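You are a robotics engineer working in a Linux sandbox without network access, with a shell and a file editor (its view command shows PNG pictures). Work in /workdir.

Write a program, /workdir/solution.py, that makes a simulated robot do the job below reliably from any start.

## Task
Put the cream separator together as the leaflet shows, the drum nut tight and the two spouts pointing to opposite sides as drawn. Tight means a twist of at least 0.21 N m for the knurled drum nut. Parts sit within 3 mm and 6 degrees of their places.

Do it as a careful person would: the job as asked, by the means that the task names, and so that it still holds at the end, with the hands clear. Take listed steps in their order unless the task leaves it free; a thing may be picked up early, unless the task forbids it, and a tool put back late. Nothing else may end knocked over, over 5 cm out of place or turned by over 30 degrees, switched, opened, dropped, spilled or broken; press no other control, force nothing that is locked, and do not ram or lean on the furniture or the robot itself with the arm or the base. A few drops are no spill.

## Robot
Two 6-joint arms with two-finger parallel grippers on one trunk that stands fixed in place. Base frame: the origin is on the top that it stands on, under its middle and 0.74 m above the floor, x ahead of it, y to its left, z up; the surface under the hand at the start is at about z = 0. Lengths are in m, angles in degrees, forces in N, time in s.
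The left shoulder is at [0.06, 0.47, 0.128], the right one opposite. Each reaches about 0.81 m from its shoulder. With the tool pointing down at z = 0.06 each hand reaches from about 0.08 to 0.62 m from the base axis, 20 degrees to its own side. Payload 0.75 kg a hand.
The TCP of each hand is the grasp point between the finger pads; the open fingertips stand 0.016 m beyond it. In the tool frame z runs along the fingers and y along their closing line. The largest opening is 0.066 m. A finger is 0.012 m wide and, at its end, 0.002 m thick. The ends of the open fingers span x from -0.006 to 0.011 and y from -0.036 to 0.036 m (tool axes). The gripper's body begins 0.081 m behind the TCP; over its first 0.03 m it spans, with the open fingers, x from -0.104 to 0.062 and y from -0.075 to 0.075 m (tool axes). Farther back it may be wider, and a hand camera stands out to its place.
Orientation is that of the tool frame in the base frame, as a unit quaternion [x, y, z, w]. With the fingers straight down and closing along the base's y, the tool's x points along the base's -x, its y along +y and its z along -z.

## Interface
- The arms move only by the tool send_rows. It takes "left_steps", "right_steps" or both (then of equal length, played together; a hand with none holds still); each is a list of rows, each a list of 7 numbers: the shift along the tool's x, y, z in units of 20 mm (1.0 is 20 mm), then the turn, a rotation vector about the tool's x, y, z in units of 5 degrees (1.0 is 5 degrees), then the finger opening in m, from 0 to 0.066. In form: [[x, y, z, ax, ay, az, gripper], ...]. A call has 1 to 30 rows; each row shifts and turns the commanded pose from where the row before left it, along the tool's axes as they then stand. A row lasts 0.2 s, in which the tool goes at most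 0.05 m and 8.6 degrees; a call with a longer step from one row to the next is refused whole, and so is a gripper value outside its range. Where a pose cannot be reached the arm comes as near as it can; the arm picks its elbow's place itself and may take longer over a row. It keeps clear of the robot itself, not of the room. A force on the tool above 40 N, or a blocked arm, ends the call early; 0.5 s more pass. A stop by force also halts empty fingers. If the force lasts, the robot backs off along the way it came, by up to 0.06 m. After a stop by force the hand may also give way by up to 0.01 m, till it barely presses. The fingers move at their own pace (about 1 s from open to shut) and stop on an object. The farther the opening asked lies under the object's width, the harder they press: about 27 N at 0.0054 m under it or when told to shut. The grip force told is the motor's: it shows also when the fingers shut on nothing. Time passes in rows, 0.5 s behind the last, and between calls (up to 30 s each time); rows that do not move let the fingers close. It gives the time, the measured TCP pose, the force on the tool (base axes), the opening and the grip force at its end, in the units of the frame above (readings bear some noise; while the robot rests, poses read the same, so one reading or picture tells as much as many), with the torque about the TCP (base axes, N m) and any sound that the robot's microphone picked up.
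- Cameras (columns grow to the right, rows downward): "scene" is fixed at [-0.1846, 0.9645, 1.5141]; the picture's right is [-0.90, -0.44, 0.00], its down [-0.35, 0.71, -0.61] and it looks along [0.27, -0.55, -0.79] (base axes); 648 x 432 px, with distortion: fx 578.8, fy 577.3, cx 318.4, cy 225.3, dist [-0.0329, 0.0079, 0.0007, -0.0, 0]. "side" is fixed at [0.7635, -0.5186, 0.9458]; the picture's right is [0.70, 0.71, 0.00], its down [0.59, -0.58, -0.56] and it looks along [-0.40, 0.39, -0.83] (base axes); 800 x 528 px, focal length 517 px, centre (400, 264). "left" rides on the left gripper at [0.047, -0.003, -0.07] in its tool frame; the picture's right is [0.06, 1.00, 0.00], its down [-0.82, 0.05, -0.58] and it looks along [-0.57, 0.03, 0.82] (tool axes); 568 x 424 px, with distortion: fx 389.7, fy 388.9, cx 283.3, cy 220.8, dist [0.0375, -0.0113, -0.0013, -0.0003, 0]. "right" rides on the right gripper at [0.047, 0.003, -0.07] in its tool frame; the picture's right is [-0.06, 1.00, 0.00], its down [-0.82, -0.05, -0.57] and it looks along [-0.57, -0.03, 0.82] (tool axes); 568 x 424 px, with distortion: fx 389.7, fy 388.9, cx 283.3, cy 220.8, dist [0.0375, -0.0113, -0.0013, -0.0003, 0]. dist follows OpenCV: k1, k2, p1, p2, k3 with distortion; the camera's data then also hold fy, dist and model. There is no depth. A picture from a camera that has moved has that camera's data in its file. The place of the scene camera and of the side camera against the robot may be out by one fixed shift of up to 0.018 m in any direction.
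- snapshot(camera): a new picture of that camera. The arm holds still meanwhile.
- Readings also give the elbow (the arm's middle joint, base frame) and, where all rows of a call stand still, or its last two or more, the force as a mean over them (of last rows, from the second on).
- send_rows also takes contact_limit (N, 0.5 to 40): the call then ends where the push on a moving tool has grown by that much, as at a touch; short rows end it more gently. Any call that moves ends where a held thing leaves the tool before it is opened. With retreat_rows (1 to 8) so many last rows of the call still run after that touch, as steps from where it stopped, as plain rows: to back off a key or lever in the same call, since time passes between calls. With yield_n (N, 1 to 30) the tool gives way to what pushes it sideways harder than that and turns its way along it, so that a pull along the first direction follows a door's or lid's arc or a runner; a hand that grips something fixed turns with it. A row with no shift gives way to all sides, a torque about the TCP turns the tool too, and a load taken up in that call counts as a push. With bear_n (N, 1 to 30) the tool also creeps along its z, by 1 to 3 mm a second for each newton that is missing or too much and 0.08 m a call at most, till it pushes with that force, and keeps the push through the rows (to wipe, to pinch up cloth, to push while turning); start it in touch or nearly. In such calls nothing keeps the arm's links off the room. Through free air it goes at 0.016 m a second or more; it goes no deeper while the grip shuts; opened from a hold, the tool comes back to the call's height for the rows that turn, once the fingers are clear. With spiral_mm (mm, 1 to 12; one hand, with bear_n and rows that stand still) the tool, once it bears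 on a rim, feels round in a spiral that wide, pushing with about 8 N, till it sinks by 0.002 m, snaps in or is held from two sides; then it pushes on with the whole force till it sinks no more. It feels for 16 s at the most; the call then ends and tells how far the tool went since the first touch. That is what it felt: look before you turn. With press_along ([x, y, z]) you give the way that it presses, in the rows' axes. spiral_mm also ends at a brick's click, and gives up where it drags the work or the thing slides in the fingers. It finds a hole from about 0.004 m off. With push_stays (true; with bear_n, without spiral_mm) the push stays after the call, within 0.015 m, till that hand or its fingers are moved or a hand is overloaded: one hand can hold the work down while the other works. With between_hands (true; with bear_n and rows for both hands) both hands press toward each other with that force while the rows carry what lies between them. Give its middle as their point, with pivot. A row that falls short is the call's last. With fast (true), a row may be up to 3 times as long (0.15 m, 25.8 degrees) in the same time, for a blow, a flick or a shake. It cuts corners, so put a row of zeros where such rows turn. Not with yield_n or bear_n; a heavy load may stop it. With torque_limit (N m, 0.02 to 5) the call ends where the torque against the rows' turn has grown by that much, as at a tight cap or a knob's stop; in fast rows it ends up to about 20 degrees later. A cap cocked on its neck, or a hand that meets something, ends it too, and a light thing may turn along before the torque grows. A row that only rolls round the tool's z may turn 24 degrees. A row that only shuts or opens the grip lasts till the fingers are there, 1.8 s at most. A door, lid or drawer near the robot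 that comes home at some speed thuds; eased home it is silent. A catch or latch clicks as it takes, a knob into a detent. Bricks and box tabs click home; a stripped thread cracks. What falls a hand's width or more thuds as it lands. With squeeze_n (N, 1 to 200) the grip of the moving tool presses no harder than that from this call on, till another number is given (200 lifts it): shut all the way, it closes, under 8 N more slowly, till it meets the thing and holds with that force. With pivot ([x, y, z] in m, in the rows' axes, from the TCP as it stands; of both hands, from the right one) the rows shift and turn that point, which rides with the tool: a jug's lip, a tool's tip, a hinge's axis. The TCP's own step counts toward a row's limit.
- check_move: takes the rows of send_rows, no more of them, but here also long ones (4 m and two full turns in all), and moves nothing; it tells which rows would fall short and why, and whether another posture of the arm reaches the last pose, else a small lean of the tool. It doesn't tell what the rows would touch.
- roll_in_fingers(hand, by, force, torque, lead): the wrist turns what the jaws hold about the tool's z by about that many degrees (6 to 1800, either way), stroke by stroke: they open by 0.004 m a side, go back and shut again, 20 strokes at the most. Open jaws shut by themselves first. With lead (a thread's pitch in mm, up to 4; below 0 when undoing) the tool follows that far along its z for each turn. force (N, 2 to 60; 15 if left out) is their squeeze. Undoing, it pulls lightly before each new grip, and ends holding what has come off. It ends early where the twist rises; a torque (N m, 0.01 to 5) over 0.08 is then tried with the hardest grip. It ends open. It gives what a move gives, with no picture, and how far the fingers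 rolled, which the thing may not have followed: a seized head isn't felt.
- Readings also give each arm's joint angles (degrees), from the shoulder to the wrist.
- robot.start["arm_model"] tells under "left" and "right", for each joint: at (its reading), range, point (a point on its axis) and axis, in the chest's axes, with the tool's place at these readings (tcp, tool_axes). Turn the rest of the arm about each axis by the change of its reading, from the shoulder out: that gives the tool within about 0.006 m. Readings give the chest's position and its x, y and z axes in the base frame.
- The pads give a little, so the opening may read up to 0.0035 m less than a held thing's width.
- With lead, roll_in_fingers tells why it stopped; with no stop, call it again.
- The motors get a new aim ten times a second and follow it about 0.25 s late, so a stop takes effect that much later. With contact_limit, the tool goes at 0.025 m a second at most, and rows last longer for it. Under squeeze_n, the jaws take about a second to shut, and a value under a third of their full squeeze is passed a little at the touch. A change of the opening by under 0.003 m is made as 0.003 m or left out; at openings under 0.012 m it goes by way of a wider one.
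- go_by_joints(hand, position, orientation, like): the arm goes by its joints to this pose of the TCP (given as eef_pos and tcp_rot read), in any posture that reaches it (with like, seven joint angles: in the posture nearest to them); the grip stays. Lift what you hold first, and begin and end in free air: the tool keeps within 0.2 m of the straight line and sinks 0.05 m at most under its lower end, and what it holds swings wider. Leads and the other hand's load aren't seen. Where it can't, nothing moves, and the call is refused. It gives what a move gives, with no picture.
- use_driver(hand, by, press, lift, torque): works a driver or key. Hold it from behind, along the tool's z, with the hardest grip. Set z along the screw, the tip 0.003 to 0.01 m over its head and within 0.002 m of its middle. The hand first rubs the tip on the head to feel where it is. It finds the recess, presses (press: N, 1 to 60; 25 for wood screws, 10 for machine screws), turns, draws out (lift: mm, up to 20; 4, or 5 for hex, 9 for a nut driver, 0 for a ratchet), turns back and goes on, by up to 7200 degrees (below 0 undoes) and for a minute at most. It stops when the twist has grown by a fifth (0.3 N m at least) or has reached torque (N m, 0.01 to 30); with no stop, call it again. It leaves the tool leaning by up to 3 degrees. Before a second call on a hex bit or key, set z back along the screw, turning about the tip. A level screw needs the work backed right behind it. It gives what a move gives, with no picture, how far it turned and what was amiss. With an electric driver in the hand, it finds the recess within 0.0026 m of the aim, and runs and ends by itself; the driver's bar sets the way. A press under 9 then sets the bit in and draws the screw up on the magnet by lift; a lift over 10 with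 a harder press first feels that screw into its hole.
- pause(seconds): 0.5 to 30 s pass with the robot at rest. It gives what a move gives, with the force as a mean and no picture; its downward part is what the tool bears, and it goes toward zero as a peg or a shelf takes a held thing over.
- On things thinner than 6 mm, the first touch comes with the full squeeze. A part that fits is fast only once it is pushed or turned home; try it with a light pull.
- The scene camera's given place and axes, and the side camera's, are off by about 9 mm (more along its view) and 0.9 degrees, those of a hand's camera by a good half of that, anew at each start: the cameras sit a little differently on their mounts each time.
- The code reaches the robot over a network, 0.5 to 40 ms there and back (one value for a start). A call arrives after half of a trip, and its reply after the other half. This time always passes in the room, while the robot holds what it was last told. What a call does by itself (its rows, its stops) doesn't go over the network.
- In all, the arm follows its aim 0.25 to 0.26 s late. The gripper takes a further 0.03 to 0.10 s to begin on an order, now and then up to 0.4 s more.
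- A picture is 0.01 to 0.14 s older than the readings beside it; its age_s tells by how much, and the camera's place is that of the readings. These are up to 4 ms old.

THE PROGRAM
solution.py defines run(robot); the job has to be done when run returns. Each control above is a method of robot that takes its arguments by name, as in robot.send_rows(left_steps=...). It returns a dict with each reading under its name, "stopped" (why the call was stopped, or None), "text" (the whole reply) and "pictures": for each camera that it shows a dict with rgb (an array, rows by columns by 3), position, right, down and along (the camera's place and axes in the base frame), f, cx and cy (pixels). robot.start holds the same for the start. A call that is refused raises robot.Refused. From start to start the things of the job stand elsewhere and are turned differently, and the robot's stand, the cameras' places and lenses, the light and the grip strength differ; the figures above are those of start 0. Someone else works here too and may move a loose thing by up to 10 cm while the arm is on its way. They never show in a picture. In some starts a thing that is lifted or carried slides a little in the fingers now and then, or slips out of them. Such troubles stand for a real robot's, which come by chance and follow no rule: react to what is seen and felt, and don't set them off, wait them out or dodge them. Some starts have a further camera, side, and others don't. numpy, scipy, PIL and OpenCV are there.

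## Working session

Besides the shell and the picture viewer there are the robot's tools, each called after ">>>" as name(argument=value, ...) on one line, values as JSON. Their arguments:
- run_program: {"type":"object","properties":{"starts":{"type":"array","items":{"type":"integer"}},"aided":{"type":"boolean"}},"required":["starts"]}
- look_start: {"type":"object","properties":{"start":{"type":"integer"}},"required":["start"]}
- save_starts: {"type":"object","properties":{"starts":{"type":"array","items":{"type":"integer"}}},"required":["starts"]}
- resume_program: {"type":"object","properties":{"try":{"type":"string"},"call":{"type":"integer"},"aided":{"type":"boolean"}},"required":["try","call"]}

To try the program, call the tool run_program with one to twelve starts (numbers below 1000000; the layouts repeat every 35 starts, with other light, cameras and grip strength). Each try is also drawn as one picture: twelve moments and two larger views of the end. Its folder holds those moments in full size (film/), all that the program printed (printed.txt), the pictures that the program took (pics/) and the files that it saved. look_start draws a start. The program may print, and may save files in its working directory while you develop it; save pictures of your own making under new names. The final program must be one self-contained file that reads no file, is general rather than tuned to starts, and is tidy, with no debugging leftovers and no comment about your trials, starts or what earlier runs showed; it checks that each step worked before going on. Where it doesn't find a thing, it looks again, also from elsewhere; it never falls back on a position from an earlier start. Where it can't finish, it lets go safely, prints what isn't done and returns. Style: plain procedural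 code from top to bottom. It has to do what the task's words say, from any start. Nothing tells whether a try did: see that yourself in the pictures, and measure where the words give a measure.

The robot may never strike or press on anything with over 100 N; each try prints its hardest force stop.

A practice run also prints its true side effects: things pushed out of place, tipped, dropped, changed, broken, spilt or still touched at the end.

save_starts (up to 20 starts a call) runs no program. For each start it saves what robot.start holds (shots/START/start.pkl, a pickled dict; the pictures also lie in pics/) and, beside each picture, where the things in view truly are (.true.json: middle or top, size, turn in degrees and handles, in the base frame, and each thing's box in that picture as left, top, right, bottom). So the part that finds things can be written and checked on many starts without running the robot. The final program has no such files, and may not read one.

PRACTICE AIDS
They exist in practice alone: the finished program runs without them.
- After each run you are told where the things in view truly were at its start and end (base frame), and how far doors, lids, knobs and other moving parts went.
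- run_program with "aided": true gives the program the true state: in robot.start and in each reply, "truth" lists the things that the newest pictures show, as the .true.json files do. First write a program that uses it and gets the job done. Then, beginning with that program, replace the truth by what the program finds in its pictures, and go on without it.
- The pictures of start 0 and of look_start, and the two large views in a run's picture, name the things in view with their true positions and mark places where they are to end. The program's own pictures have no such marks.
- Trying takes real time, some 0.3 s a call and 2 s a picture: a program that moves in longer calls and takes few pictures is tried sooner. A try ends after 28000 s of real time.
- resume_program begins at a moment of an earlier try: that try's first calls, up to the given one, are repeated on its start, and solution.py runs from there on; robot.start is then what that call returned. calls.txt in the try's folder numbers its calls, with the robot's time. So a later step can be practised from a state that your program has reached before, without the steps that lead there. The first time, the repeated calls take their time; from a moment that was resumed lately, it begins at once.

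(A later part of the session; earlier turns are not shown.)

```bash
cd /workdir && wc -l src/*.py dev/harness.py dev/e3.py dev/e5.py dev/fake.py && cat src/70_handling.py
```

```text
   182 src/10_head.py
    83 src/20_shapes.py
   248 src/30_vision.py
    92 src/35_room.py
   229 src/40_motion.py
   139 src/50_model.py
   307 src/60_finding.py
   250 src/65_looking.py
   719 src/70_handling.py
    59 src/90_main.py
   139 dev/harness.py
    13 dev/e3.py
    40 dev/e5.py
   102 dev/fake.py
  2602 total


# ---------------------------------------------------------------------------------------------
# Handling the parts

def part(name, mate, seat, entry, tips, width, opening, squeeze, wall=0.0, drop=0.0, yaw=None, stroke=0.0,
         feel=False):
    """A step of the leaflet. The part is centred on its mate and ends at the height seat; entry
    above that it begins to be guided, and drop above that it is let go. The fingertips take it
    at the height tips of the part: across its middle, or by its wall at this radius. It ends
    turned by yaw against the base, and the hand has to be able to turn it by stroke there.
    With feel, the grip and the mate are firm enough to feel for the way in."""
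    return Record(**locals())


STEPS = [
    part("bottom", "base", 67, 13, tips=50, width=14, opening=40, squeeze=200, stroke=90 * DEG, feel=True),
    part("seal", "bottom", 88, 3.5, tips=2.5, width=3.7, opening=16, squeeze=8, wall=28.1, drop=4.8),
    part("distributor", "bottom", 91, 76, tips=44, width=20.2, opening=44, squeeze=20, feel=True),
    *[part("disc", "distributor", 95 + 3.5 * k, 37.5 - 3.5 * k, tips=-5.5, width=51, opening=64, squeeze=14,
           drop=8.5 - 0.2 * k) for k in range(8)],
    part("top disc", "distributor", 123, 9, tips=17, width=27.6, opening=46, squeeze=20, feel=True),
    part("hood", "bottom", 92, 18, tips=56, width=36.2, opening=54, squeeze=25, feel=True),
    part("nut", "hood", 154.4, 12.6, tips=6, width=32, opening=48, squeeze=200, drop=8.6, stroke=100 * DEG),
    part("skim spout", "base", 65, 7, tips=57.5, width=7.6, opening=24, squeeze=200, wall=47.3, yaw=90 * DEG),
    part("cream spout", "skim spout", 125, 7, tips=43.5, width=7.6, opening=24, squeeze=200, wall=47.3,
         yaw=-90 * DEG),
    part("chamber", "cream spout", 171, 7, tips=22, width=4.2, opening=22, squeeze=200, wall=49),
    part("float", "chamber", 183, 8, tips=15, width=16, opening=34, squeeze=15),
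    part("bowl", "chamber", 203, 7, tips=48, width=3.7, opening=24, squeeze=200, wall=84.1),
    part("tap", "bowl", 213, 18.5, tips=70, width=22, opening=44, squeeze=200),
]
RIM_GRIPS = {                          # for parts that cannot be taken from their top
    "top disc": dict(tips=-5.5, width=51, opening=64),
    "hood": dict(tips=-2, width=3.8, opening=22, wall=29.1),
    "float": dict(tips=-0.5, width=40, opening=56),
}
TIGHT = 0.21                           # N m
WRIST_FRICTION = 0.05                  # N m, which the twist's reading has on top
PITCH = 1.5
CLEAR = 14.0                           # how much higher the fingers leave a part than they come to it


def mate_of(w, step):
    return next(thing for thing in [w.base] + w.stack if thing.name == step.mate)


def seat_of(w, step, yaw, height=0.0):
    """The pose of a part at this height above its place."""
    return frame([*mate_of(w, step).pose[:2, 3], step.seat + height], turn(yaw * Z))


def hover_height(w, step):
    """How far above its place a part is clear of the machine."""
    reach = SHAPES[step.name].radius + 10
    top = max(thing.pose[2, 3] + z for thing in [w.base] + w.stack for r, z in thing.shape.profile if r < reach)
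    return max(top - step.seat, step.entry) + 22


def grip_on(step, yaw, tilt, side):
    """The tool's pose in the frame of the part. Tilted fingers meet it a little behind their
    tips. On the seal the hand leans outward, to clear the drum's stem."""
    axes = turn(-5 * DEG * side * (step.name == "seal") * X) @ pointing(0, tilt)
    tips = np.array([(6 if step.wall else 3) * np.sin(tilt), side * step.wall, step.tips])
    return frame(rotation=turn(yaw * Z)) @ frame(tips - axes @ TIPS, axes)


def rise_of(step, thing=None):
    """From how far away the fingers come straight to a part."""
    form, lean = SHAPES[step.name], 0.0 if thing is None else lean_of(thing.pose)
    return (form.height - step.tips if lean < 120 * DEG else max(step.tips, 5)) + 10 + 20 * np.sin(lean)


def shortfall(thing, grip):
    """By how much what a part lies on keeps the fingertips from going as low as they should."""
    ground = lowest(thing.shape, thing.pose)
    return max(ground - carry(thing.pose @ grip, TIPS)[2], 0) if ground < 10 else 0.0


def way_out(step, thing, grip):
    """The way by which the fingers come to a part: from above, but to a wall along that."""
    return -np.sign(grip[2, 2]) * thing.pose[:3, 2] if step.wall else Z


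def strain(arm, poses):
    """A cost for how near these poses are to the arm's limits."""
    path = [joints_for(arm, pose) for pose in poses]
    if any(q is None or joint_room(arm, q) < 4 * DEG for q in path):
        return np.inf
    _, _, elbow, roll, bend, spin = np.array(path).T / DEG
    return np.max(np.maximum(52 - elbow, 0) ** 2 / 100 + np.maximum(28 - bend, 0) ** 2 / 100
                  + (roll / 70) ** 2 + (spin / 120) ** 2)


def crowding(w, arm, poses, openings, *but):
    """A cost for how near the hand comes to things at these poses and openings."""
    cloud = np.vstack([hand_points(opening, False) for opening in openings])
    gap = room(w, arm, [joints_for(arm, pose) for pose in poses], cloud, *but).min()
    return (16 / gap) ** 2 if gap > 2 else np.inf


def taking(arm, step, thing, yaw, tilt, side):
    """A way to take a part. It costs more the more the hand leans, above all along its closing line."""
    grip = grip_on(step, yaw, tilt, side)
    short = shortfall(thing, grip)
    pose = raised(thing.pose @ grip, short)
    poses = [pose, moved(pose, way_out(step, thing, grip) * max(rise_of(step, thing), 35))]
    cost = np.inf if pose[2, 2] > -0.2 else (strain(arm, poses) + ((np.pi - lean_of(pose)) / (34 * DEG)) ** 2
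                                             + (tilt / (34 * DEG)) ** 2 + (pose[2, 1] / 0.1) ** 2)
    return Record(arm=arm, step=step, yaw=yaw, tilt=tilt, grip=grip, short=short, poses=poses, cost=cost, crowding=None)


def placing(w, arm, step, yaw, tilt, side):
    """A way to put a part in its place."""
    hover = max(hover_height(w, step), step.drop + rise_of(step) + CLEAR)
    poses = [seat_of(w, step, swing, height) @ grip_on(step, yaw, tilt, side)
             for swing in {-step.stroke / 2, 0, step.stroke / 2} for height in (step.drop, hover)]
    return Record(yaw=yaw, poses=poses, cost=strain(arm, poses), crowding=None)


def pick_crowding(w, thing, pick, aside):
    """A cost for how near the hand comes to things when it takes a part, that part included."""
    step, (pose, away) = pick.step, pick.poses
    fingers = carry(pose, hand_points(step.opening, False))
    closed = carry(pose, hand_points(step.width + 4))
    if (gaps_to(thing, np.vstack([fingers, fingers + 10 * unit((away - pose)[:3, 3])])).min() <= 1
            or (aside and gaps_to(thing, closed).min() == 0)):
        return np.inf
    return crowding(w, pick.arm, pick.poses, (step.opening, step.width), thing)


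def cheapest_plan(w, thing, options):
    """A plan from the best of these pairs of a way to take a part and a way to place it, if any."""
    best = (np.inf, None, None)
    for cost, pick, place in sorted([(pick.cost + place.cost + 0.5 * (pick.arm is not w.working), pick, place)
                                     for pick, place in options], key=lambda option: option[0]):
        if cost >= best[0]:
            break
        if pick.crowding is None:
            pick.crowding = pick_crowding(w, thing, pick, not place.poses)
        if place.crowding is None:
            place.crowding = crowding(w, pick.arm, place.poses, [pick.step.width + 9], thing)
        best = min(best, (cost + pick.crowding + place.crowding, pick, place), key=lambda option: option[0])
    cost, pick, place = best
    return pick and Record(step=pick.step, thing=thing, arm=pick.arm, tilt=pick.tilt, grip=pick.grip, cost=cost,
                           tries=0, aside=not place.poses, place_yaw=place.yaw, seat_yaw=place.yaw - pick.yaw)


def plan_step(w, step, thing):
    """The hand and the grip that suit both taking a part and putting it in its place."""
    options = []
    for arm in w.arms.values():
        yaws = bearing_of(arm, w.base.pose[:3, 3]) + span(70, 10) * DEG
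        for tilt, side in grid(np.arange(0, 50, 7) * DEG, (-1, 1) if step.wall else [0]):
            places = [placing(w, arm, step, yaw, tilt, side) for yaw in yaws]
            if step.yaw is None:
                picks = [taking(arm, step, thing, yaw, tilt, side)
                         for yaw in span(180, 90 if thing.turned else 15) * DEG]
                options += [(pick, place) for pick in picks for place in places]
            else:
                options += [(taking(arm, step, thing, place.yaw - step.yaw - yaw_of(w.base.pose), tilt, side), place)
                            for place in places]
    return cheapest_plan(w, thing, [(pick, place) for pick, place in options if pick.short < 2.5])


def plan_aside(w, thing):
    """The hand and the grip that suit taking a part to another spot, if possible so as to stand it up."""
    usual, options = next(step for step in STEPS if step.name == thing.name), []
    for changes in filter(None, (vars(usual), RIM_GRIPS.get(thing.name))):
        for tilt in span(175, 7) * DEG:
            step = Record(**{**vars(usual), **changes})
            step.tips += 5.5 * (1 - np.cos(tilt))
            for side in (-1, 1) if step.wall else [0]:
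                over_table = carry(grip_on(step, 0, tilt, side), hand_points(0, False))[:, 2].min() + thing.shape.rest
                anywhere = Record(yaw=0.0, poses=[], cost=12.0 * (over_table < 8 or abs(tilt) > 65 * DEG), crowding=0.0)
                options += [(taking(arm, step, thing, yaw, tilt, side), anywhere)
                            for arm in w.arms.values() for yaw in span(170, 10) * DEG]
    return cheapest_plan(w, thing, options)


def read_yaw(w, thing, view=None):
    """Finds which way a spout points, with further pictures if this one does not show it."""
    if view and find_yaw(w, thing, [view]):
        return
    arm = take_turn(w, min(w.arms.values(), key=lambda arm: length(thing.pose[:3, 3] - SHOULDER[arm.hand])))
    for swing in np.array([0, 60, -60]) * DEG:
        view = study(w, look_closely(w, arm, thing, bearing_of(arm, thing.pose[:3, 3]) + swing, 0, back=90), thing)
        if find_yaw(w, thing, [view]):
            return
    raise Mishap(f"the channel of the {thing.name} is not seen")


def next_plan(w, step):
    """How to get on with a step: by fetching a part for it, or else by first standing that part, or
    one that is in its way, at another spot."""
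    def laid_out():
        return [thing for thing in present(w) if thing.state in ("standing", "loose") and thing.name != "holder"]

    if step.name in missing(w):
        find_again(w, step.name, 3 if any(thing.name == step.name for thing in laid_out()) else 30)
    parts = sorted([thing for thing in laid_out() if thing.name == step.name],
                   key=lambda thing: (thing.state != "loose", thing.misses, -min(thing.hits, 1.5), thing.pose[0, 3]))
    if not parts:
        raise Mishap(f"the {step.name} is not found")
    for thing in parts:
        if step.yaw is not None and not thing.turned:
            read_yaw(w, thing)
        plan = plan_step(w, step, thing) or (thing.state == "loose" and plan_aside(w, thing))
        if plan:
            return plan
    for thing in sorted(laid_out(), key=lambda thing: length((thing.pose - parts[0].pose)[:2, 3]))[1:4]:
        without = Record(**{**vars(w), "things": present(w, thing)})
        plan = plan_step(without, step, parts[0]) and plan_aside(w, thing)
        if plan:
            return plan
    plan = plan_aside(w, parts[0])
    if not plan:
        raise Mishap(f"the {step.name} is out of reach")
    return plan


def measure_anew(w, view, thing):
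    """Studies a close view of a thing. Tells whether the thing is there."""
    sighting, form = sighting_of(study(w, view, thing), thing), thing.shape
    if thing.state == "loose":
        fit = locate(view, form, thing.pose, 5, present(w, thing))
        if convincing(view, form, fit, 0.45):
            thing.pose = aligned(thing.pose, grounded(view, form, fit.pose))
        return convincing(view, form, fit, 0.45)
    if sighting and sighting.trust < 0.3:
        former, seen = make_thing(thing.name, thing.pose.copy(), "gone"), view.pose @ sighting.pose
        lies = thing.state == "standing" and (abs(seen[2, 3] - form.rest) > 5 or lean_of(seen) > 6 * DEG)
        for other in w.views if lies else w.views[:-1]:
            if sighting_of(other, thing):
                sighting_of(other, thing).thing = former
        calibrate(w, 3)
        if lies:
            thing.pose, thing.state = aligned(thing.pose, grounded(view, form, seen)), "loose"
    return sighting is not None


def grip_spread(arm, shift, spin):
    """The covariance of a hold that is unsure by a shift at the fingertips and a turn about them."""
    lever = np.eye(6)
    lever[:3, 3:] = np.cross(np.eye(3), arm.hold[:3, 3] - TIPS).T
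    return lever @ spread(shift, spin) @ lever.T


def gripping(arm, step):
    """Whether the fingers have closed on something as wide as the part."""
    return max(step.width - 4.5, 0.45) < arm.width < step.width + 5


def check_grip(arm, step):
    if not gripping(arm, step):
        raise Mishap(f"the {step.name} is not in the fingers")


def pick_up(w, plan):
    """Fetches a part by this plan."""
    arm, step, thing, w.plan = take_turn(w, plan.arm), plan.step, plan.thing, plan
    if w.measured is not arm and not plan.aside:
        measure_anew(w, look_closely(w, arm, mate_of(w, step), plan.place_yaw, plan.tilt), mate_of(w, step))
        w.measured = arm
    (x, y, z), planned = -(thing.pose @ plan.grip)[:3, 0], thing.pose.copy()
    view = look_closely(w, arm, thing, np.arctan2(y, x), max(np.arcsin(z), 0))
    if not measure_anew(w, view, thing):
        forget(w, thing)
        study(w, view)
        raise Mishap(f"the {step.name} is not where it was")
    if step.yaw is not None and lean_of(thing.pose) < 45 * DEG:
        find_yaw(w, thing, [view])
    if length(turn_between(planned, thing.pose)) > 8 * DEG:
        raise Mishap(f"the {step.name} has been turned")
    arm.opening, start = step.opening, run_up(arm, thing.pose @ plan.grip, TIPS, shortfall(thing, plan.grip))
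    travel(w, arm, moved(start, way_out(step, thing, plan.grip) * rise_of(step, thing)))
    if not measure_anew(w, snapshot(w, arm), thing):
        thing.misses += 1
        raise Mishap(f"the {step.name} is not where it was")
    short = shortfall(thing, plan.grip)
    pose = raised(thing.pose @ plan.grip, short)
    glide(w, arm, pose, 5)
< truncated lines 299-419 >
...(w, arm, step)
    over, entry = holding_at(w, arm, step, hover - 3), holding_at(w, arm, step, step.entry + 3)
    start = run_up(arm, entry, arm.hold[:3, 3], 9)
    drive(w, arm, straight_path(arm, tool_pose(arm), over, 5) + straight_path(arm, over, start, 10)
          + straight_path(arm, start, entry, 3.5))
    settle(w, arm, entry, arm.hold[:3, 3], 0.5, 2.0)


def lower(w, arm, start, way):
    """Lowers the arm's aim by so much from this pose."""
    drive(w, arm, straight_path(arm, start, raised(start, -way), 3.5 + way / 12), False)


def press_down(w, arm, rows, **options):
    """Lets the hand sink until it bears lightly on what is under it."""
    send_poses(w, arm, [arm.command] * rows, press_along=(-tool_pose(arm)[2, :3]).tolist(), **options)


def put_in(w, arm, step):
    """Lowers the part in short stages, so that it does not press hard where it catches, and feels
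    for the way in where it does. Tells whether it gets down."""
    end, aim = step.drop or -1.5, holding_at(w, arm, step, step.entry + 3)
    presses = [dict(rows=5, bear_n=2)] + [dict(rows=2, bear_n=5, spiral_mm=3)] * step.feel
    for stop in [stop for stop in (*(step.entry - np.array([4.5, 11, 17.5])), 6) if stop > end + 2.5] + [end]:
        way, enough = height_above(arm, step) - stop, max(stop, 0) + (3.5 if stop == step.drop else 2.3)
        if way > 1.5:
            lower(w, arm, aim, way)
            aim = raised(aim, -way)
        for options in presses:
            check_grip(arm, step)
            if height_above(arm, step) > enough:
                press_down(w, arm, **options)
                aim = frame(tool_pose(arm)[:3, 3], aim[:3, :3])
        if height_above(arm, step) > enough:
            return False
    if step.name in ("bottom", "tap"):
        measure_hold(w, arm, step, snapshot(w, arm))
    return height_above(arm, step) < max(step.drop, 0) + 4


def swing(w, arm, step, grip, height, start, end):
    """Turns the hand about the machine's axis from one angle to another, the way that the thread
    leads from this height."""
    angles = start + (end - start) * eased(int(abs(end - start) / (7.8 * DEG) + 2.2))
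    path = [joints_for(arm, seat_of(w, step, w.plan.seat_yaw + angle,
                                    height + PITCH * (angle - start) / (360 * DEG)) @ grip) for angle in angles]
    if any(q is None for q in path):
        raise Mishap("a turn is out of reach")
    drive(w, arm, path, arm.opening > 0)


def turn_nut(w, arm, step, height, stages):
    """One stroke on the nut, in so many stages. Gives the highest twist that is felt after one."""
    angles, twist = np.linspace(step.stroke / 2, -step.stroke / 2, stages + 1), 0.0
    set_fingers(w, arm, 0, step.squeeze)
    for start, end in zip(angles, angles[1:]):
        swing(w, arm, step, w.plan.grip, height + PITCH * (start - angles[0]) / (360 * DEG), start, end)
        twist = max(twist, (-arm.twist - WRIST_FRICTION) / np.cos(w.plan.tilt))
        if twist > 1.4 * TIGHT:
            break
    set_fingers(w, arm, step.opening)
    renew_aim(w, arm)
    swing(w, arm, step, w.plan.grip, height - 0.5, end, angles[0])
    return twist


def screw_down(w, arm, step, nut):
    """Turns the nut on, stroke by stroke, until it sits on the hood and is tight. The fingers
    slip over its knurl before they can harm the thread."""
    def around(height):
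        return seat_of(w, step, w.plan.seat_yaw + step.stroke / 2, height) @ w.plan.grip

    heights, twists, arm.opening = [nut.pose[2, 3] - step.seat], [0.0], step.opening
    travel(w, arm, around(heights[0] + rise_of(step)))
    glide(w, arm, around(heights[0]), 5)
    while max(twists) < 1.4 * TIGHT and sum(twist > 1.05 * TIGHT for twist in twists) < 3:
        settle(w, arm, around(heights[-1]), TIPS, 1.8, 1.5, 3)
        heights.append(measure_height(w, arm, step, nut, heights[-1]))
        if len(heights) > 9 and heights[-1] > heights[-9] - 1:
            w.placed = None if heights[-1] > step.drop else nut
            raise Mishap("the nut does not get tight")
        stuck = len(heights) > 5 and heights[-1] > heights[-5] - 0.6
        twists.append(turn_nut(w, arm, step, heights[-1], 14 if heights[-1] < 0.9 or stuck else 1))
    height = measure_height(w, arm, step, nut, heights[-1])
    glide(w, arm, around(height + rise_of(step) + CLEAR), 7)
    if height > 2.5:
        raise Mishap("the nut is tight before it is down")
    nut.pose, nut.state = seat_of(w, step, 0, height), "seated"


def measure_height(w, arm, step, thing, height):
    """How far the part between the open fingers is above its place."""
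    view, thing.pose = snapshot(w, arm), seat_of(w, step, w.plan.seat_yaw, height)
    study(w, view)
    fit = locate(view, thing.shape, thing.pose, 3)
    if not convincing(view, thing.shape, fit, 0.45):
        if height > step.drop:
            forget(w, thing)
            w.placed = None
        raise Mishap(f"the {step.name} is not seen")
    thing.pose = aligned(thing.pose, fit.pose)
    return fit.pose[2, 3] - step.seat


def let_go(w, arm, step):
    """Opens the fingers and lifts them off the part."""
    thing, pose = arm.held, tool_pose(arm)
    thing.pose, thing.state, arm.held = pose @ arm.hold, "loose", None
    set_fingers(w, arm, min(step.width + (9 if step.wall else 14), WIDE))
    rise(w, arm, pose, rise_of(step) + CLEAR, True)
    return thing


def extent(thing):
    """How far from its origin a thing, or the rack under it, may take up the table."""
    form = thing.shape
    return (form.radius + 66 * ("spout" in thing.name) + 30 * ("disc" in thing.name or thing.name == "peg")
            + form.height * np.sin(lean_of(thing.pose)))


def free_spots(w, thing):
    """Where a part can be stood, each with a cost: on a bare peg for a disc, else on the table."""
    if "disc" in thing.name:
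        return [(0.0, peg.pose[:3, 3] + Z * thing.shape.rest) for peg in w.fixtures
                if peg.name == "peg" and not any(overlap(peg, other) for other in present(w, thing))]
    spots = CELLS[(CELLS[:, 0] < w.leaflet.pose[0, 3] - 130) & (length(CELLS - MIDDLE) < 330)] * [1, 1, 0]
    gaps = np.min([length((spots - other.pose[:3, 3])[:, :2]) - extent(other)
                   for other in present(w, thing) + w.fixtures], axis=0) - extent(w.plan.thing)
    costs = (50 / np.maximum(gaps, 1)) ** 2 + (length(spots - MIDDLE) / 150) ** 2
    return [(costs[index], spots[index]) for index in np.argsort(costs)[:25] if gaps[index] > 8]


def put_down(w, arm):
    """Sets the held part down at a free spot: upright if the grip allows it, else as it lay, and a
    spout turned the way that it is to point."""
    step, ways = w.plan.step, []
    lying = frame(rotation=w.plan.thing.pose[:3, :3])
    for awkward, stance in ((0, frame()), (40, raised(lying, -lowest(arm.held.shape, lying)))):
        for cost, spot in free_spots(w, arm.held):
            for yaw in span(180, 20) * DEG:
                pose = frame(spot, turn(yaw * Z)) @ stance @ invert(arm.hold)
                askew = 0.0 if step.yaw is None else wrap(yaw - step.yaw) / (20 * DEG)
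                ways.append((arm, awkward + cost + askew ** 2, [raised(pose, rise_of(step) + CLEAR), pose, pose]))
    spot = easiest(w, ways, step.width + 14)[1][-1] @ arm.hold
    hold_at(w, arm, step, raised(spot, 35))
    glide(w, arm, raised(spot @ invert(arm.hold), 3), 5)
    press_down(w, arm, rows=5, bear_n=2)
    thing = let_go(w, arm, step)
    thing.pose, thing.turned = spot, step.yaw is not None


def look_at_seat(w, arm, step, thing, swing=0.0):
    """Measures a part that was let go on the machine. Gives a sighting if it is seen there."""
    form, others = thing.shape, present(w, thing)
    seat = thing.pose = seat_of(w, step, w.plan.seat_yaw)
    view = look_closely(w, arm, thing, w.plan.place_yaw + swing, min(w.plan.tilt, 20 * DEG))
    study(w, view, mate_of(w, step))
    fit, w.measured = locate(view, form, seat, 3, others), arm
    if not convincing(view, form, fit, 0.6):
        poses = [moved(seat, height * Z, (x * DEG, y * DEG, 0))
                 for x, y, height in grid(span(24, 6), span(24, 6), np.arange(0, step.entry + 8, 10))]
        fit = best_fit(view, form, fit, poses, sight_shifts(view, seat, 8, 6), others)
    if not convincing(view, form, fit, 0.45) or (step.name == "disc" and fit.pose[2, 3] < step.seat - 2.3):
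        return None
    thing.pose = aligned(seat, fit.pose)
    return make_sighting(view, thing, fit)


def astray(w, step, thing):
    """By what angle a spout points beside where the leaflet wants it."""
    return wrap(yaw_of(thing.pose) - yaw_of(w.base.pose) - step.yaw)


def in_place(w, step, thing):
    """Whether a part is on its seat."""
    miss = (thing.pose - seat_of(w, step, 0))[:3, 3]
    if step.name == "seal":
        return length(miss[:2]) < 1.1 and lean_of(thing.pose) < 2.5 * DEG
    return length(miss[:2]) < 3 and abs(miss[2]) < 2.5 and lean_of(thing.pose) < 4 * DEG


def easiest(w, ways, opening, *but):
    """Of these ways, each an arm, a cost and the poses that it passes, the arm and poses that suit
    best. The last pose is the one that touches a part."""
    best = (np.inf, None, None)
    for arm, cost, poses in ways:
        cost += strain(arm, poses)
        if cost < best[0]:
            best = min(best, (cost + crowding(w, arm, poses[:-1], [opening], *but), arm, poses), key=lambda way: way[0])
    if best[1] is None:
        raise Mishap("a part cannot be put right")
    return take_turn(w, best[1]), best[2]


def push_to_middle(w, step, thing):
    """Pushes the seal off the step that it rides on, with the slanted back of a finger."""
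    x, y = (thing.pose - seat_of(w, step, 0))[:2, 3]
    outside, ways = 39 + np.hypot(x, y), []
    for tilt, side, askew in grid((35 * DEG, 42 * DEG, 49 * DEG), (-1, 1), span(30, 15) * DEG):
        axes, yaw = pointing(0, tilt), np.arctan2(y, x) - side * 90 * DEG + askew
        poses = [seat_of(w, step, yaw) @ frame([0, side * radius, height] - axes @ (12.4, -side * 9.3, -2), axes)
                 for radius, height in ((outside, 24), (outside, 4), (27.5, 4))]
        ways += [(arm, (askew / (12 * DEG)) ** 2, poses) for arm in w.arms.values()]
    arm, (over, beside, inside) = easiest(w, ways, 0, thing)
    set_fingers(w, arm, 0, 10)
    travel(w, arm, over)
    glide(w, arm, beside, 6)
    glide(w, arm, inside, 3, False)
    glide(w, arm, beside, 6, False)
    glide(w, arm, over, 6)
    park(w, arm)


def point_spout(w, step, thing):
    """Looks along a spout's channel and, while it points astray, leads it round between the fingers."""
    for _ in range(6):
        before, ways = thing.pose.copy(), []
        for tilt, askew in grid(np.arange(35, 66, 10) * DEG, span(20, 20) * DEG):
            axes = pointing(np.pi + askew, tilt)
            poses = [before @ frame([97, 0, thing.shape.box[0, 2] + 2] - axes @ (TIPS + back * Z), axes)
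                     for back in (110, 45, 0, 0)]
            ways += [(arm, (askew / (12 * DEG)) ** 2, poses) for arm in w.arms.values()]
        arm, (far, near, astride, _) = easiest(w, ways, WIDE, thing)
        arm.opening = WIDE
        travel(w, arm, far)
        read_yaw(w, thing, study(w, snapshot(w, arm)))
        if abs(astray(w, step, thing)) < 2.5 * DEG:
            return
        found, spin = wrap(yaw_of(thing.pose) - yaw_of(before)), -np.clip(astray(w, step, thing), -15 * DEG, 15 * DEG)
        if abs(found) < 15 * DEG and arm is w.working:
            travel(w, arm, turned_about(near, before[:3, 3], found * Z))
            glide(w, arm, turned_about(astride, before[:3, 3], found * Z), 6)
            set_fingers(w, arm, 21 if abs(astride[:3, 1] @ before[:3, 0]) < 0.1 else 27, 10)
            glide(w, arm, turned_about(astride, before[:3, 3], (found + spin) * Z), 2, False)
            set_fingers(w, arm, WIDE)
            glide(w, arm, turned_about(near, before[:3, 3], (found + spin) * Z), 8)
            thing.pose = moved(thing.pose, spin=spin * Z)
    raise Mishap(f"the {step.name} points astray")


def check_seat(w, step, thing):
    """Looks at a part that was let go, from another side too if it seems out of its place."""
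    for swing in np.array([0, 0, 0, 0, 0] if step.name == "seal" else [0, 40]) * DEG:
        sighting = look_at_seat(w, w.working, step, thing, swing)
        view = w.views[-1]
        if sighting and step.yaw is not None:
            read_yaw(w, thing, view)
        if sighting and in_place(w, step, thing):
            thing.pose, thing.state = frame(thing.pose[:3, 3], turn(yaw_of(thing.pose) * Z)), "seated"
            view.sightings.append(sighting)
            calibrate(w)
            if step.yaw is not None and abs(astray(w, step, thing)) > 3.5 * DEG:
                point_spout(w, step, thing)
            return
        if sighting and step.name == "seal":
            push_to_middle(w, step, thing)
    thing.turned, w.placed = step.yaw is not None, None
    if not sighting:
        forget(w, thing)
    raise Mishap(f"the {step.name} does not sit in its place")


def back_off(w):
    """After a mishap, lifts the working hand clear, with its part if it still has one. A part that
    has slipped out over the machine is looked for in its place first."""
    arm, step = w.working, w.plan.step
    if arm.held and not gripping(arm, step):
        arm.held.pose = tool_pose(arm) @ arm.hold
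        if over_machine(w, arm) and not w.plan.aside:
            w.placed = arm.held
        else:
            forget(w, arm.held)
            arm.held = None
    if arm.held and arm.held is w.placed:
        let_go(w, arm, step)
    elif arm.held:
        lift(w, arm, step, 10)
    elif arm.opening < WIDE:
        set_fingers(w, arm, max(arm.opening, step.opening))
        rise(w, arm, tool_pose(arm), rise_of(step))


def fetch(w, step):
    """Gets a part for this step into a hand. One that has not gone in at four tries is taken anew."""
    for _ in range(4):
        if not w.working.held:
            pick_up(w, next_plan(w, step))
        if not w.plan.aside and w.plan.tries < 4:
            return w.working
        put_down(w, w.working)
    raise Mishap(f"the {step.name} cannot be taken the right way")


def set_in(w, step):
    """Fetches a part and lets it go in its place, the nut at the start of its thread."""
    arm = fetch(w, step)
    w.plan.tries += 1
    bring(w, arm, step)
    if not put_in(w, arm, step):
        raise Mishap(f"the {step.name} does not go in")
    w.placed = arm.held
    if step.name == "nut":
        swing(w, arm, step, invert(arm.hold), height_above(arm, step) - 0.5, 0, -step.stroke / 2)
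    let_go(w, arm, step)


def do_step(w, step):
    """Puts a part in its place and checks that it sits there."""
    if not w.placed:
        set_in(w, step)
    if step.name == "nut":
        screw_down(w, w.working, step, w.placed)
    else:
        check_seat(w, step, w.placed)
    w.stack.append(w.placed)
    w.placed = None
    forget_pictures(w)
```

```bash
cd /workdir && sed -n 295,422p src/70_handling.py
```

```text
    w.things.append(arm.held)
    lift(w, arm, step, 28)


def over_machine(w, arm):
    return length((tool_pose(arm) @ arm.hold - w.base.pose)[:2, 3]) < 20


def lift(w, arm, step, height):
    """Lifts the held part straight up; over the machine, until it is clear of it."""
    if over_machine(w, arm):
        height = hover_height(w, step) - height_above(arm, step)
    rise(w, arm, tool_pose(arm), height)


def measure_hold(w, arm, step, view, known=False):
    """Refines how the part sits in the hand, from a view of either hand; unless that is about
    known, the part may have swung far. Tells whether it shows."""
    thing, tool = arm.held, tool_pose(arm)
    form, expected, others = thing.shape, tool @ arm.hold, present(w, arm.held)
    fit = locate(view, form, expected, 3, others)
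    if not known and not convincing(view, form, fit, 0.85):
        sideways = span(8 if step.wall else 0, 4)
        swung = [tool @ turned_about(arm.hold, TIPS, swing) for swing in grid(sideways, span(28, 4), sideways) * DEG]
        fit = best_fit(view, form, fit, swung, sight_shifts(view, expected, 7, 7), others)
    if not convincing(view, form, fit, 0.45):
        return False
    thing.pose, sighting = fit.pose, make_sighting(view, thing, fit)
    study(w, view, None if w.plan.aside else mate_of(w, step))
    camera, weight = invert(tool_pose(arm)) @ view.pose, sighting.weight
    if view.arm is not arm:
        weight = loosened(weight, sighting.pose[:3, 3], 0.3, 0.025)
        arm.unsure = arm.unsure + grip_spread(arm, 0.7, 0.0)
    seen, axes = camera @ sighting.pose, np.kron(np.eye(2), camera[:3, :3])
    weight = axes @ weight @ axes.T
    gap = np.r_[(seen - arm.hold)[:3, 3], np.cross(arm.hold[:3, 2], seen[:3, 2])]
    slid = grip_spread(arm, np.array([4, 0.4, 4]), np.array([10, 10, 10] if step.wall else [3, 10, 3]) * DEG)
    for unsure in (arm.unsure + grip_spread(arm, 0.2, 0.3 * DEG), arm.unsure + slid):
        gain = np.linalg.solve(np.eye(6) + weight @ unsure, weight)
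        if gap @ gain @ gap < 20:
            break
    change = unsure @ gain @ gap
    arm.hold, arm.unsure = moved(arm.hold, change[:3], change[3:]), unsure - unsure @ gain @ unsure
    thing.pose = tool_pose(arm) @ arm.hold
    return True


def look_from_aside(w, arm, step):
    """Has the other hand look at the held part, and tells whether it shows. That also shows how
    the drum bottom's square hub is turned."""
    other, thing, hub, seen = other_arm(w, arm), arm.held, step.name == "bottom" and not w.plan.aside, False
    thing.pose = tool_pose(arm) @ arm.hold
    try:
        for swing in np.array([0, 30, -30] if hub else [0]) * DEG:
            view = look_closely(w, other, thing, bearing_of(other, thing.pose[:3, 3]) + swing, 56 * DEG, 0.1,
                                0 if hub else 70)
            seen, before = measure_hold(w, arm, step, view), yaw_of(thing.pose)
            if seen and hub and find_yaw(w, thing, [view]):
                arm.hold = invert(tool_pose(arm)) @ thing.pose
                square = yaw_of(w.base.pose)
                turned = w.plan.seat_yaw + yaw_of(thing.pose) - before
                w.plan.seat_yaw = square + np.round((turned - square) / (90 * DEG)) * 90 * DEG
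                break
    except Mishap:
        pass
    park(w, other)
    return seen


def holding_at(w, arm, step, height):
    """The tool's pose that has the held part upright at this height above its place."""
    return seat_of(w, step, w.plan.seat_yaw, height) @ invert(arm.hold)


def height_above(arm, step):
    """How far the held part is above its place."""
    return carry(tool_pose(arm), arm.hold[:3, 3])[2] - step.seat


def count_as_fallen(w, arm, step):
    """The seal hangs aslant in the fingers and is carried so. Takes for its hold the level pose
    that it will fall into about its lowest point."""
    lowest = carry(arm.hold, step.wall * unit(local(arm.hold, TIPS) * [1, 1, 0]))
    arm.hold = turned_about(arm.hold, lowest, np.cross(arm.hold[:3, 2], w.plan.grip[2, :3]))


def hold_at(w, arm, step, pose):
    """Brings the held part to a pose in free air and measures how it sits in the hand. The hand's
    own camera sees little of a large part, so the other hand looks at that first."""
    known = False
    for attempt in range(3):
        travel(w, arm, pose @ invert(arm.hold))
        check_grip(arm, step)
        if attempt == 0 and arm.held.shape.radius > 45:
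            known = look_from_aside(w, arm, step)
        if not (measure_hold(w, arm, step, snapshot(w, arm), known) or known or look_from_aside(w, arm, step)):
            raise Mishap(f"the {step.name} is not seen in the hand")
        if step.name == "seal":
            return count_as_fallen(w, arm, step)
        if lean_of(invert(pose) @ arm.held.pose) < 2 * DEG:
            return


def bring(w, arm, step):
    """Brings the held part to just above where it begins to be guided."""
    hover = hover_height(w, step)
    hold_at(w, arm, step, seat_of(w, step, w.plan.seat_yaw, hover))
    if step.name == "bottom" or (w.plan.tries > 1 and step.name != "seal"):
        look_from_aside(w, arm, step)
    over, entry = holding_at(w, arm, step, hover - 3), holding_at(w, arm, step, step.entry + 3)
    start = run_up(arm, entry, arm.hold[:3, 3], 9)
    drive(w, arm, straight_path(arm, tool_pose(arm), over, 5) + straight_path(arm, over, start, 10)
          + straight_path(arm, start, entry, 3.5))
    settle(w, arm, entry, arm.hold[:3, 3], 0.5, 2.0)


def lower(w, arm, start, way):
    """Lowers the arm's aim by so much from this pose."""
    drive(w, arm, straight_path(arm, start, raised(start, -way), 3.5 + way / 12), False)


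def press_down(w, arm, rows, **options):
    """Lets the hand sink until it bears lightly on what is under it."""
    send_poses(w, arm, [arm.command] * rows, press_along=(-tool_pose(arm)[2, :3]).tolist(), **options)


def put_in(w, arm, step):
    """Lowers the part in short stages, so that it does not press hard where it catches, and feels
```

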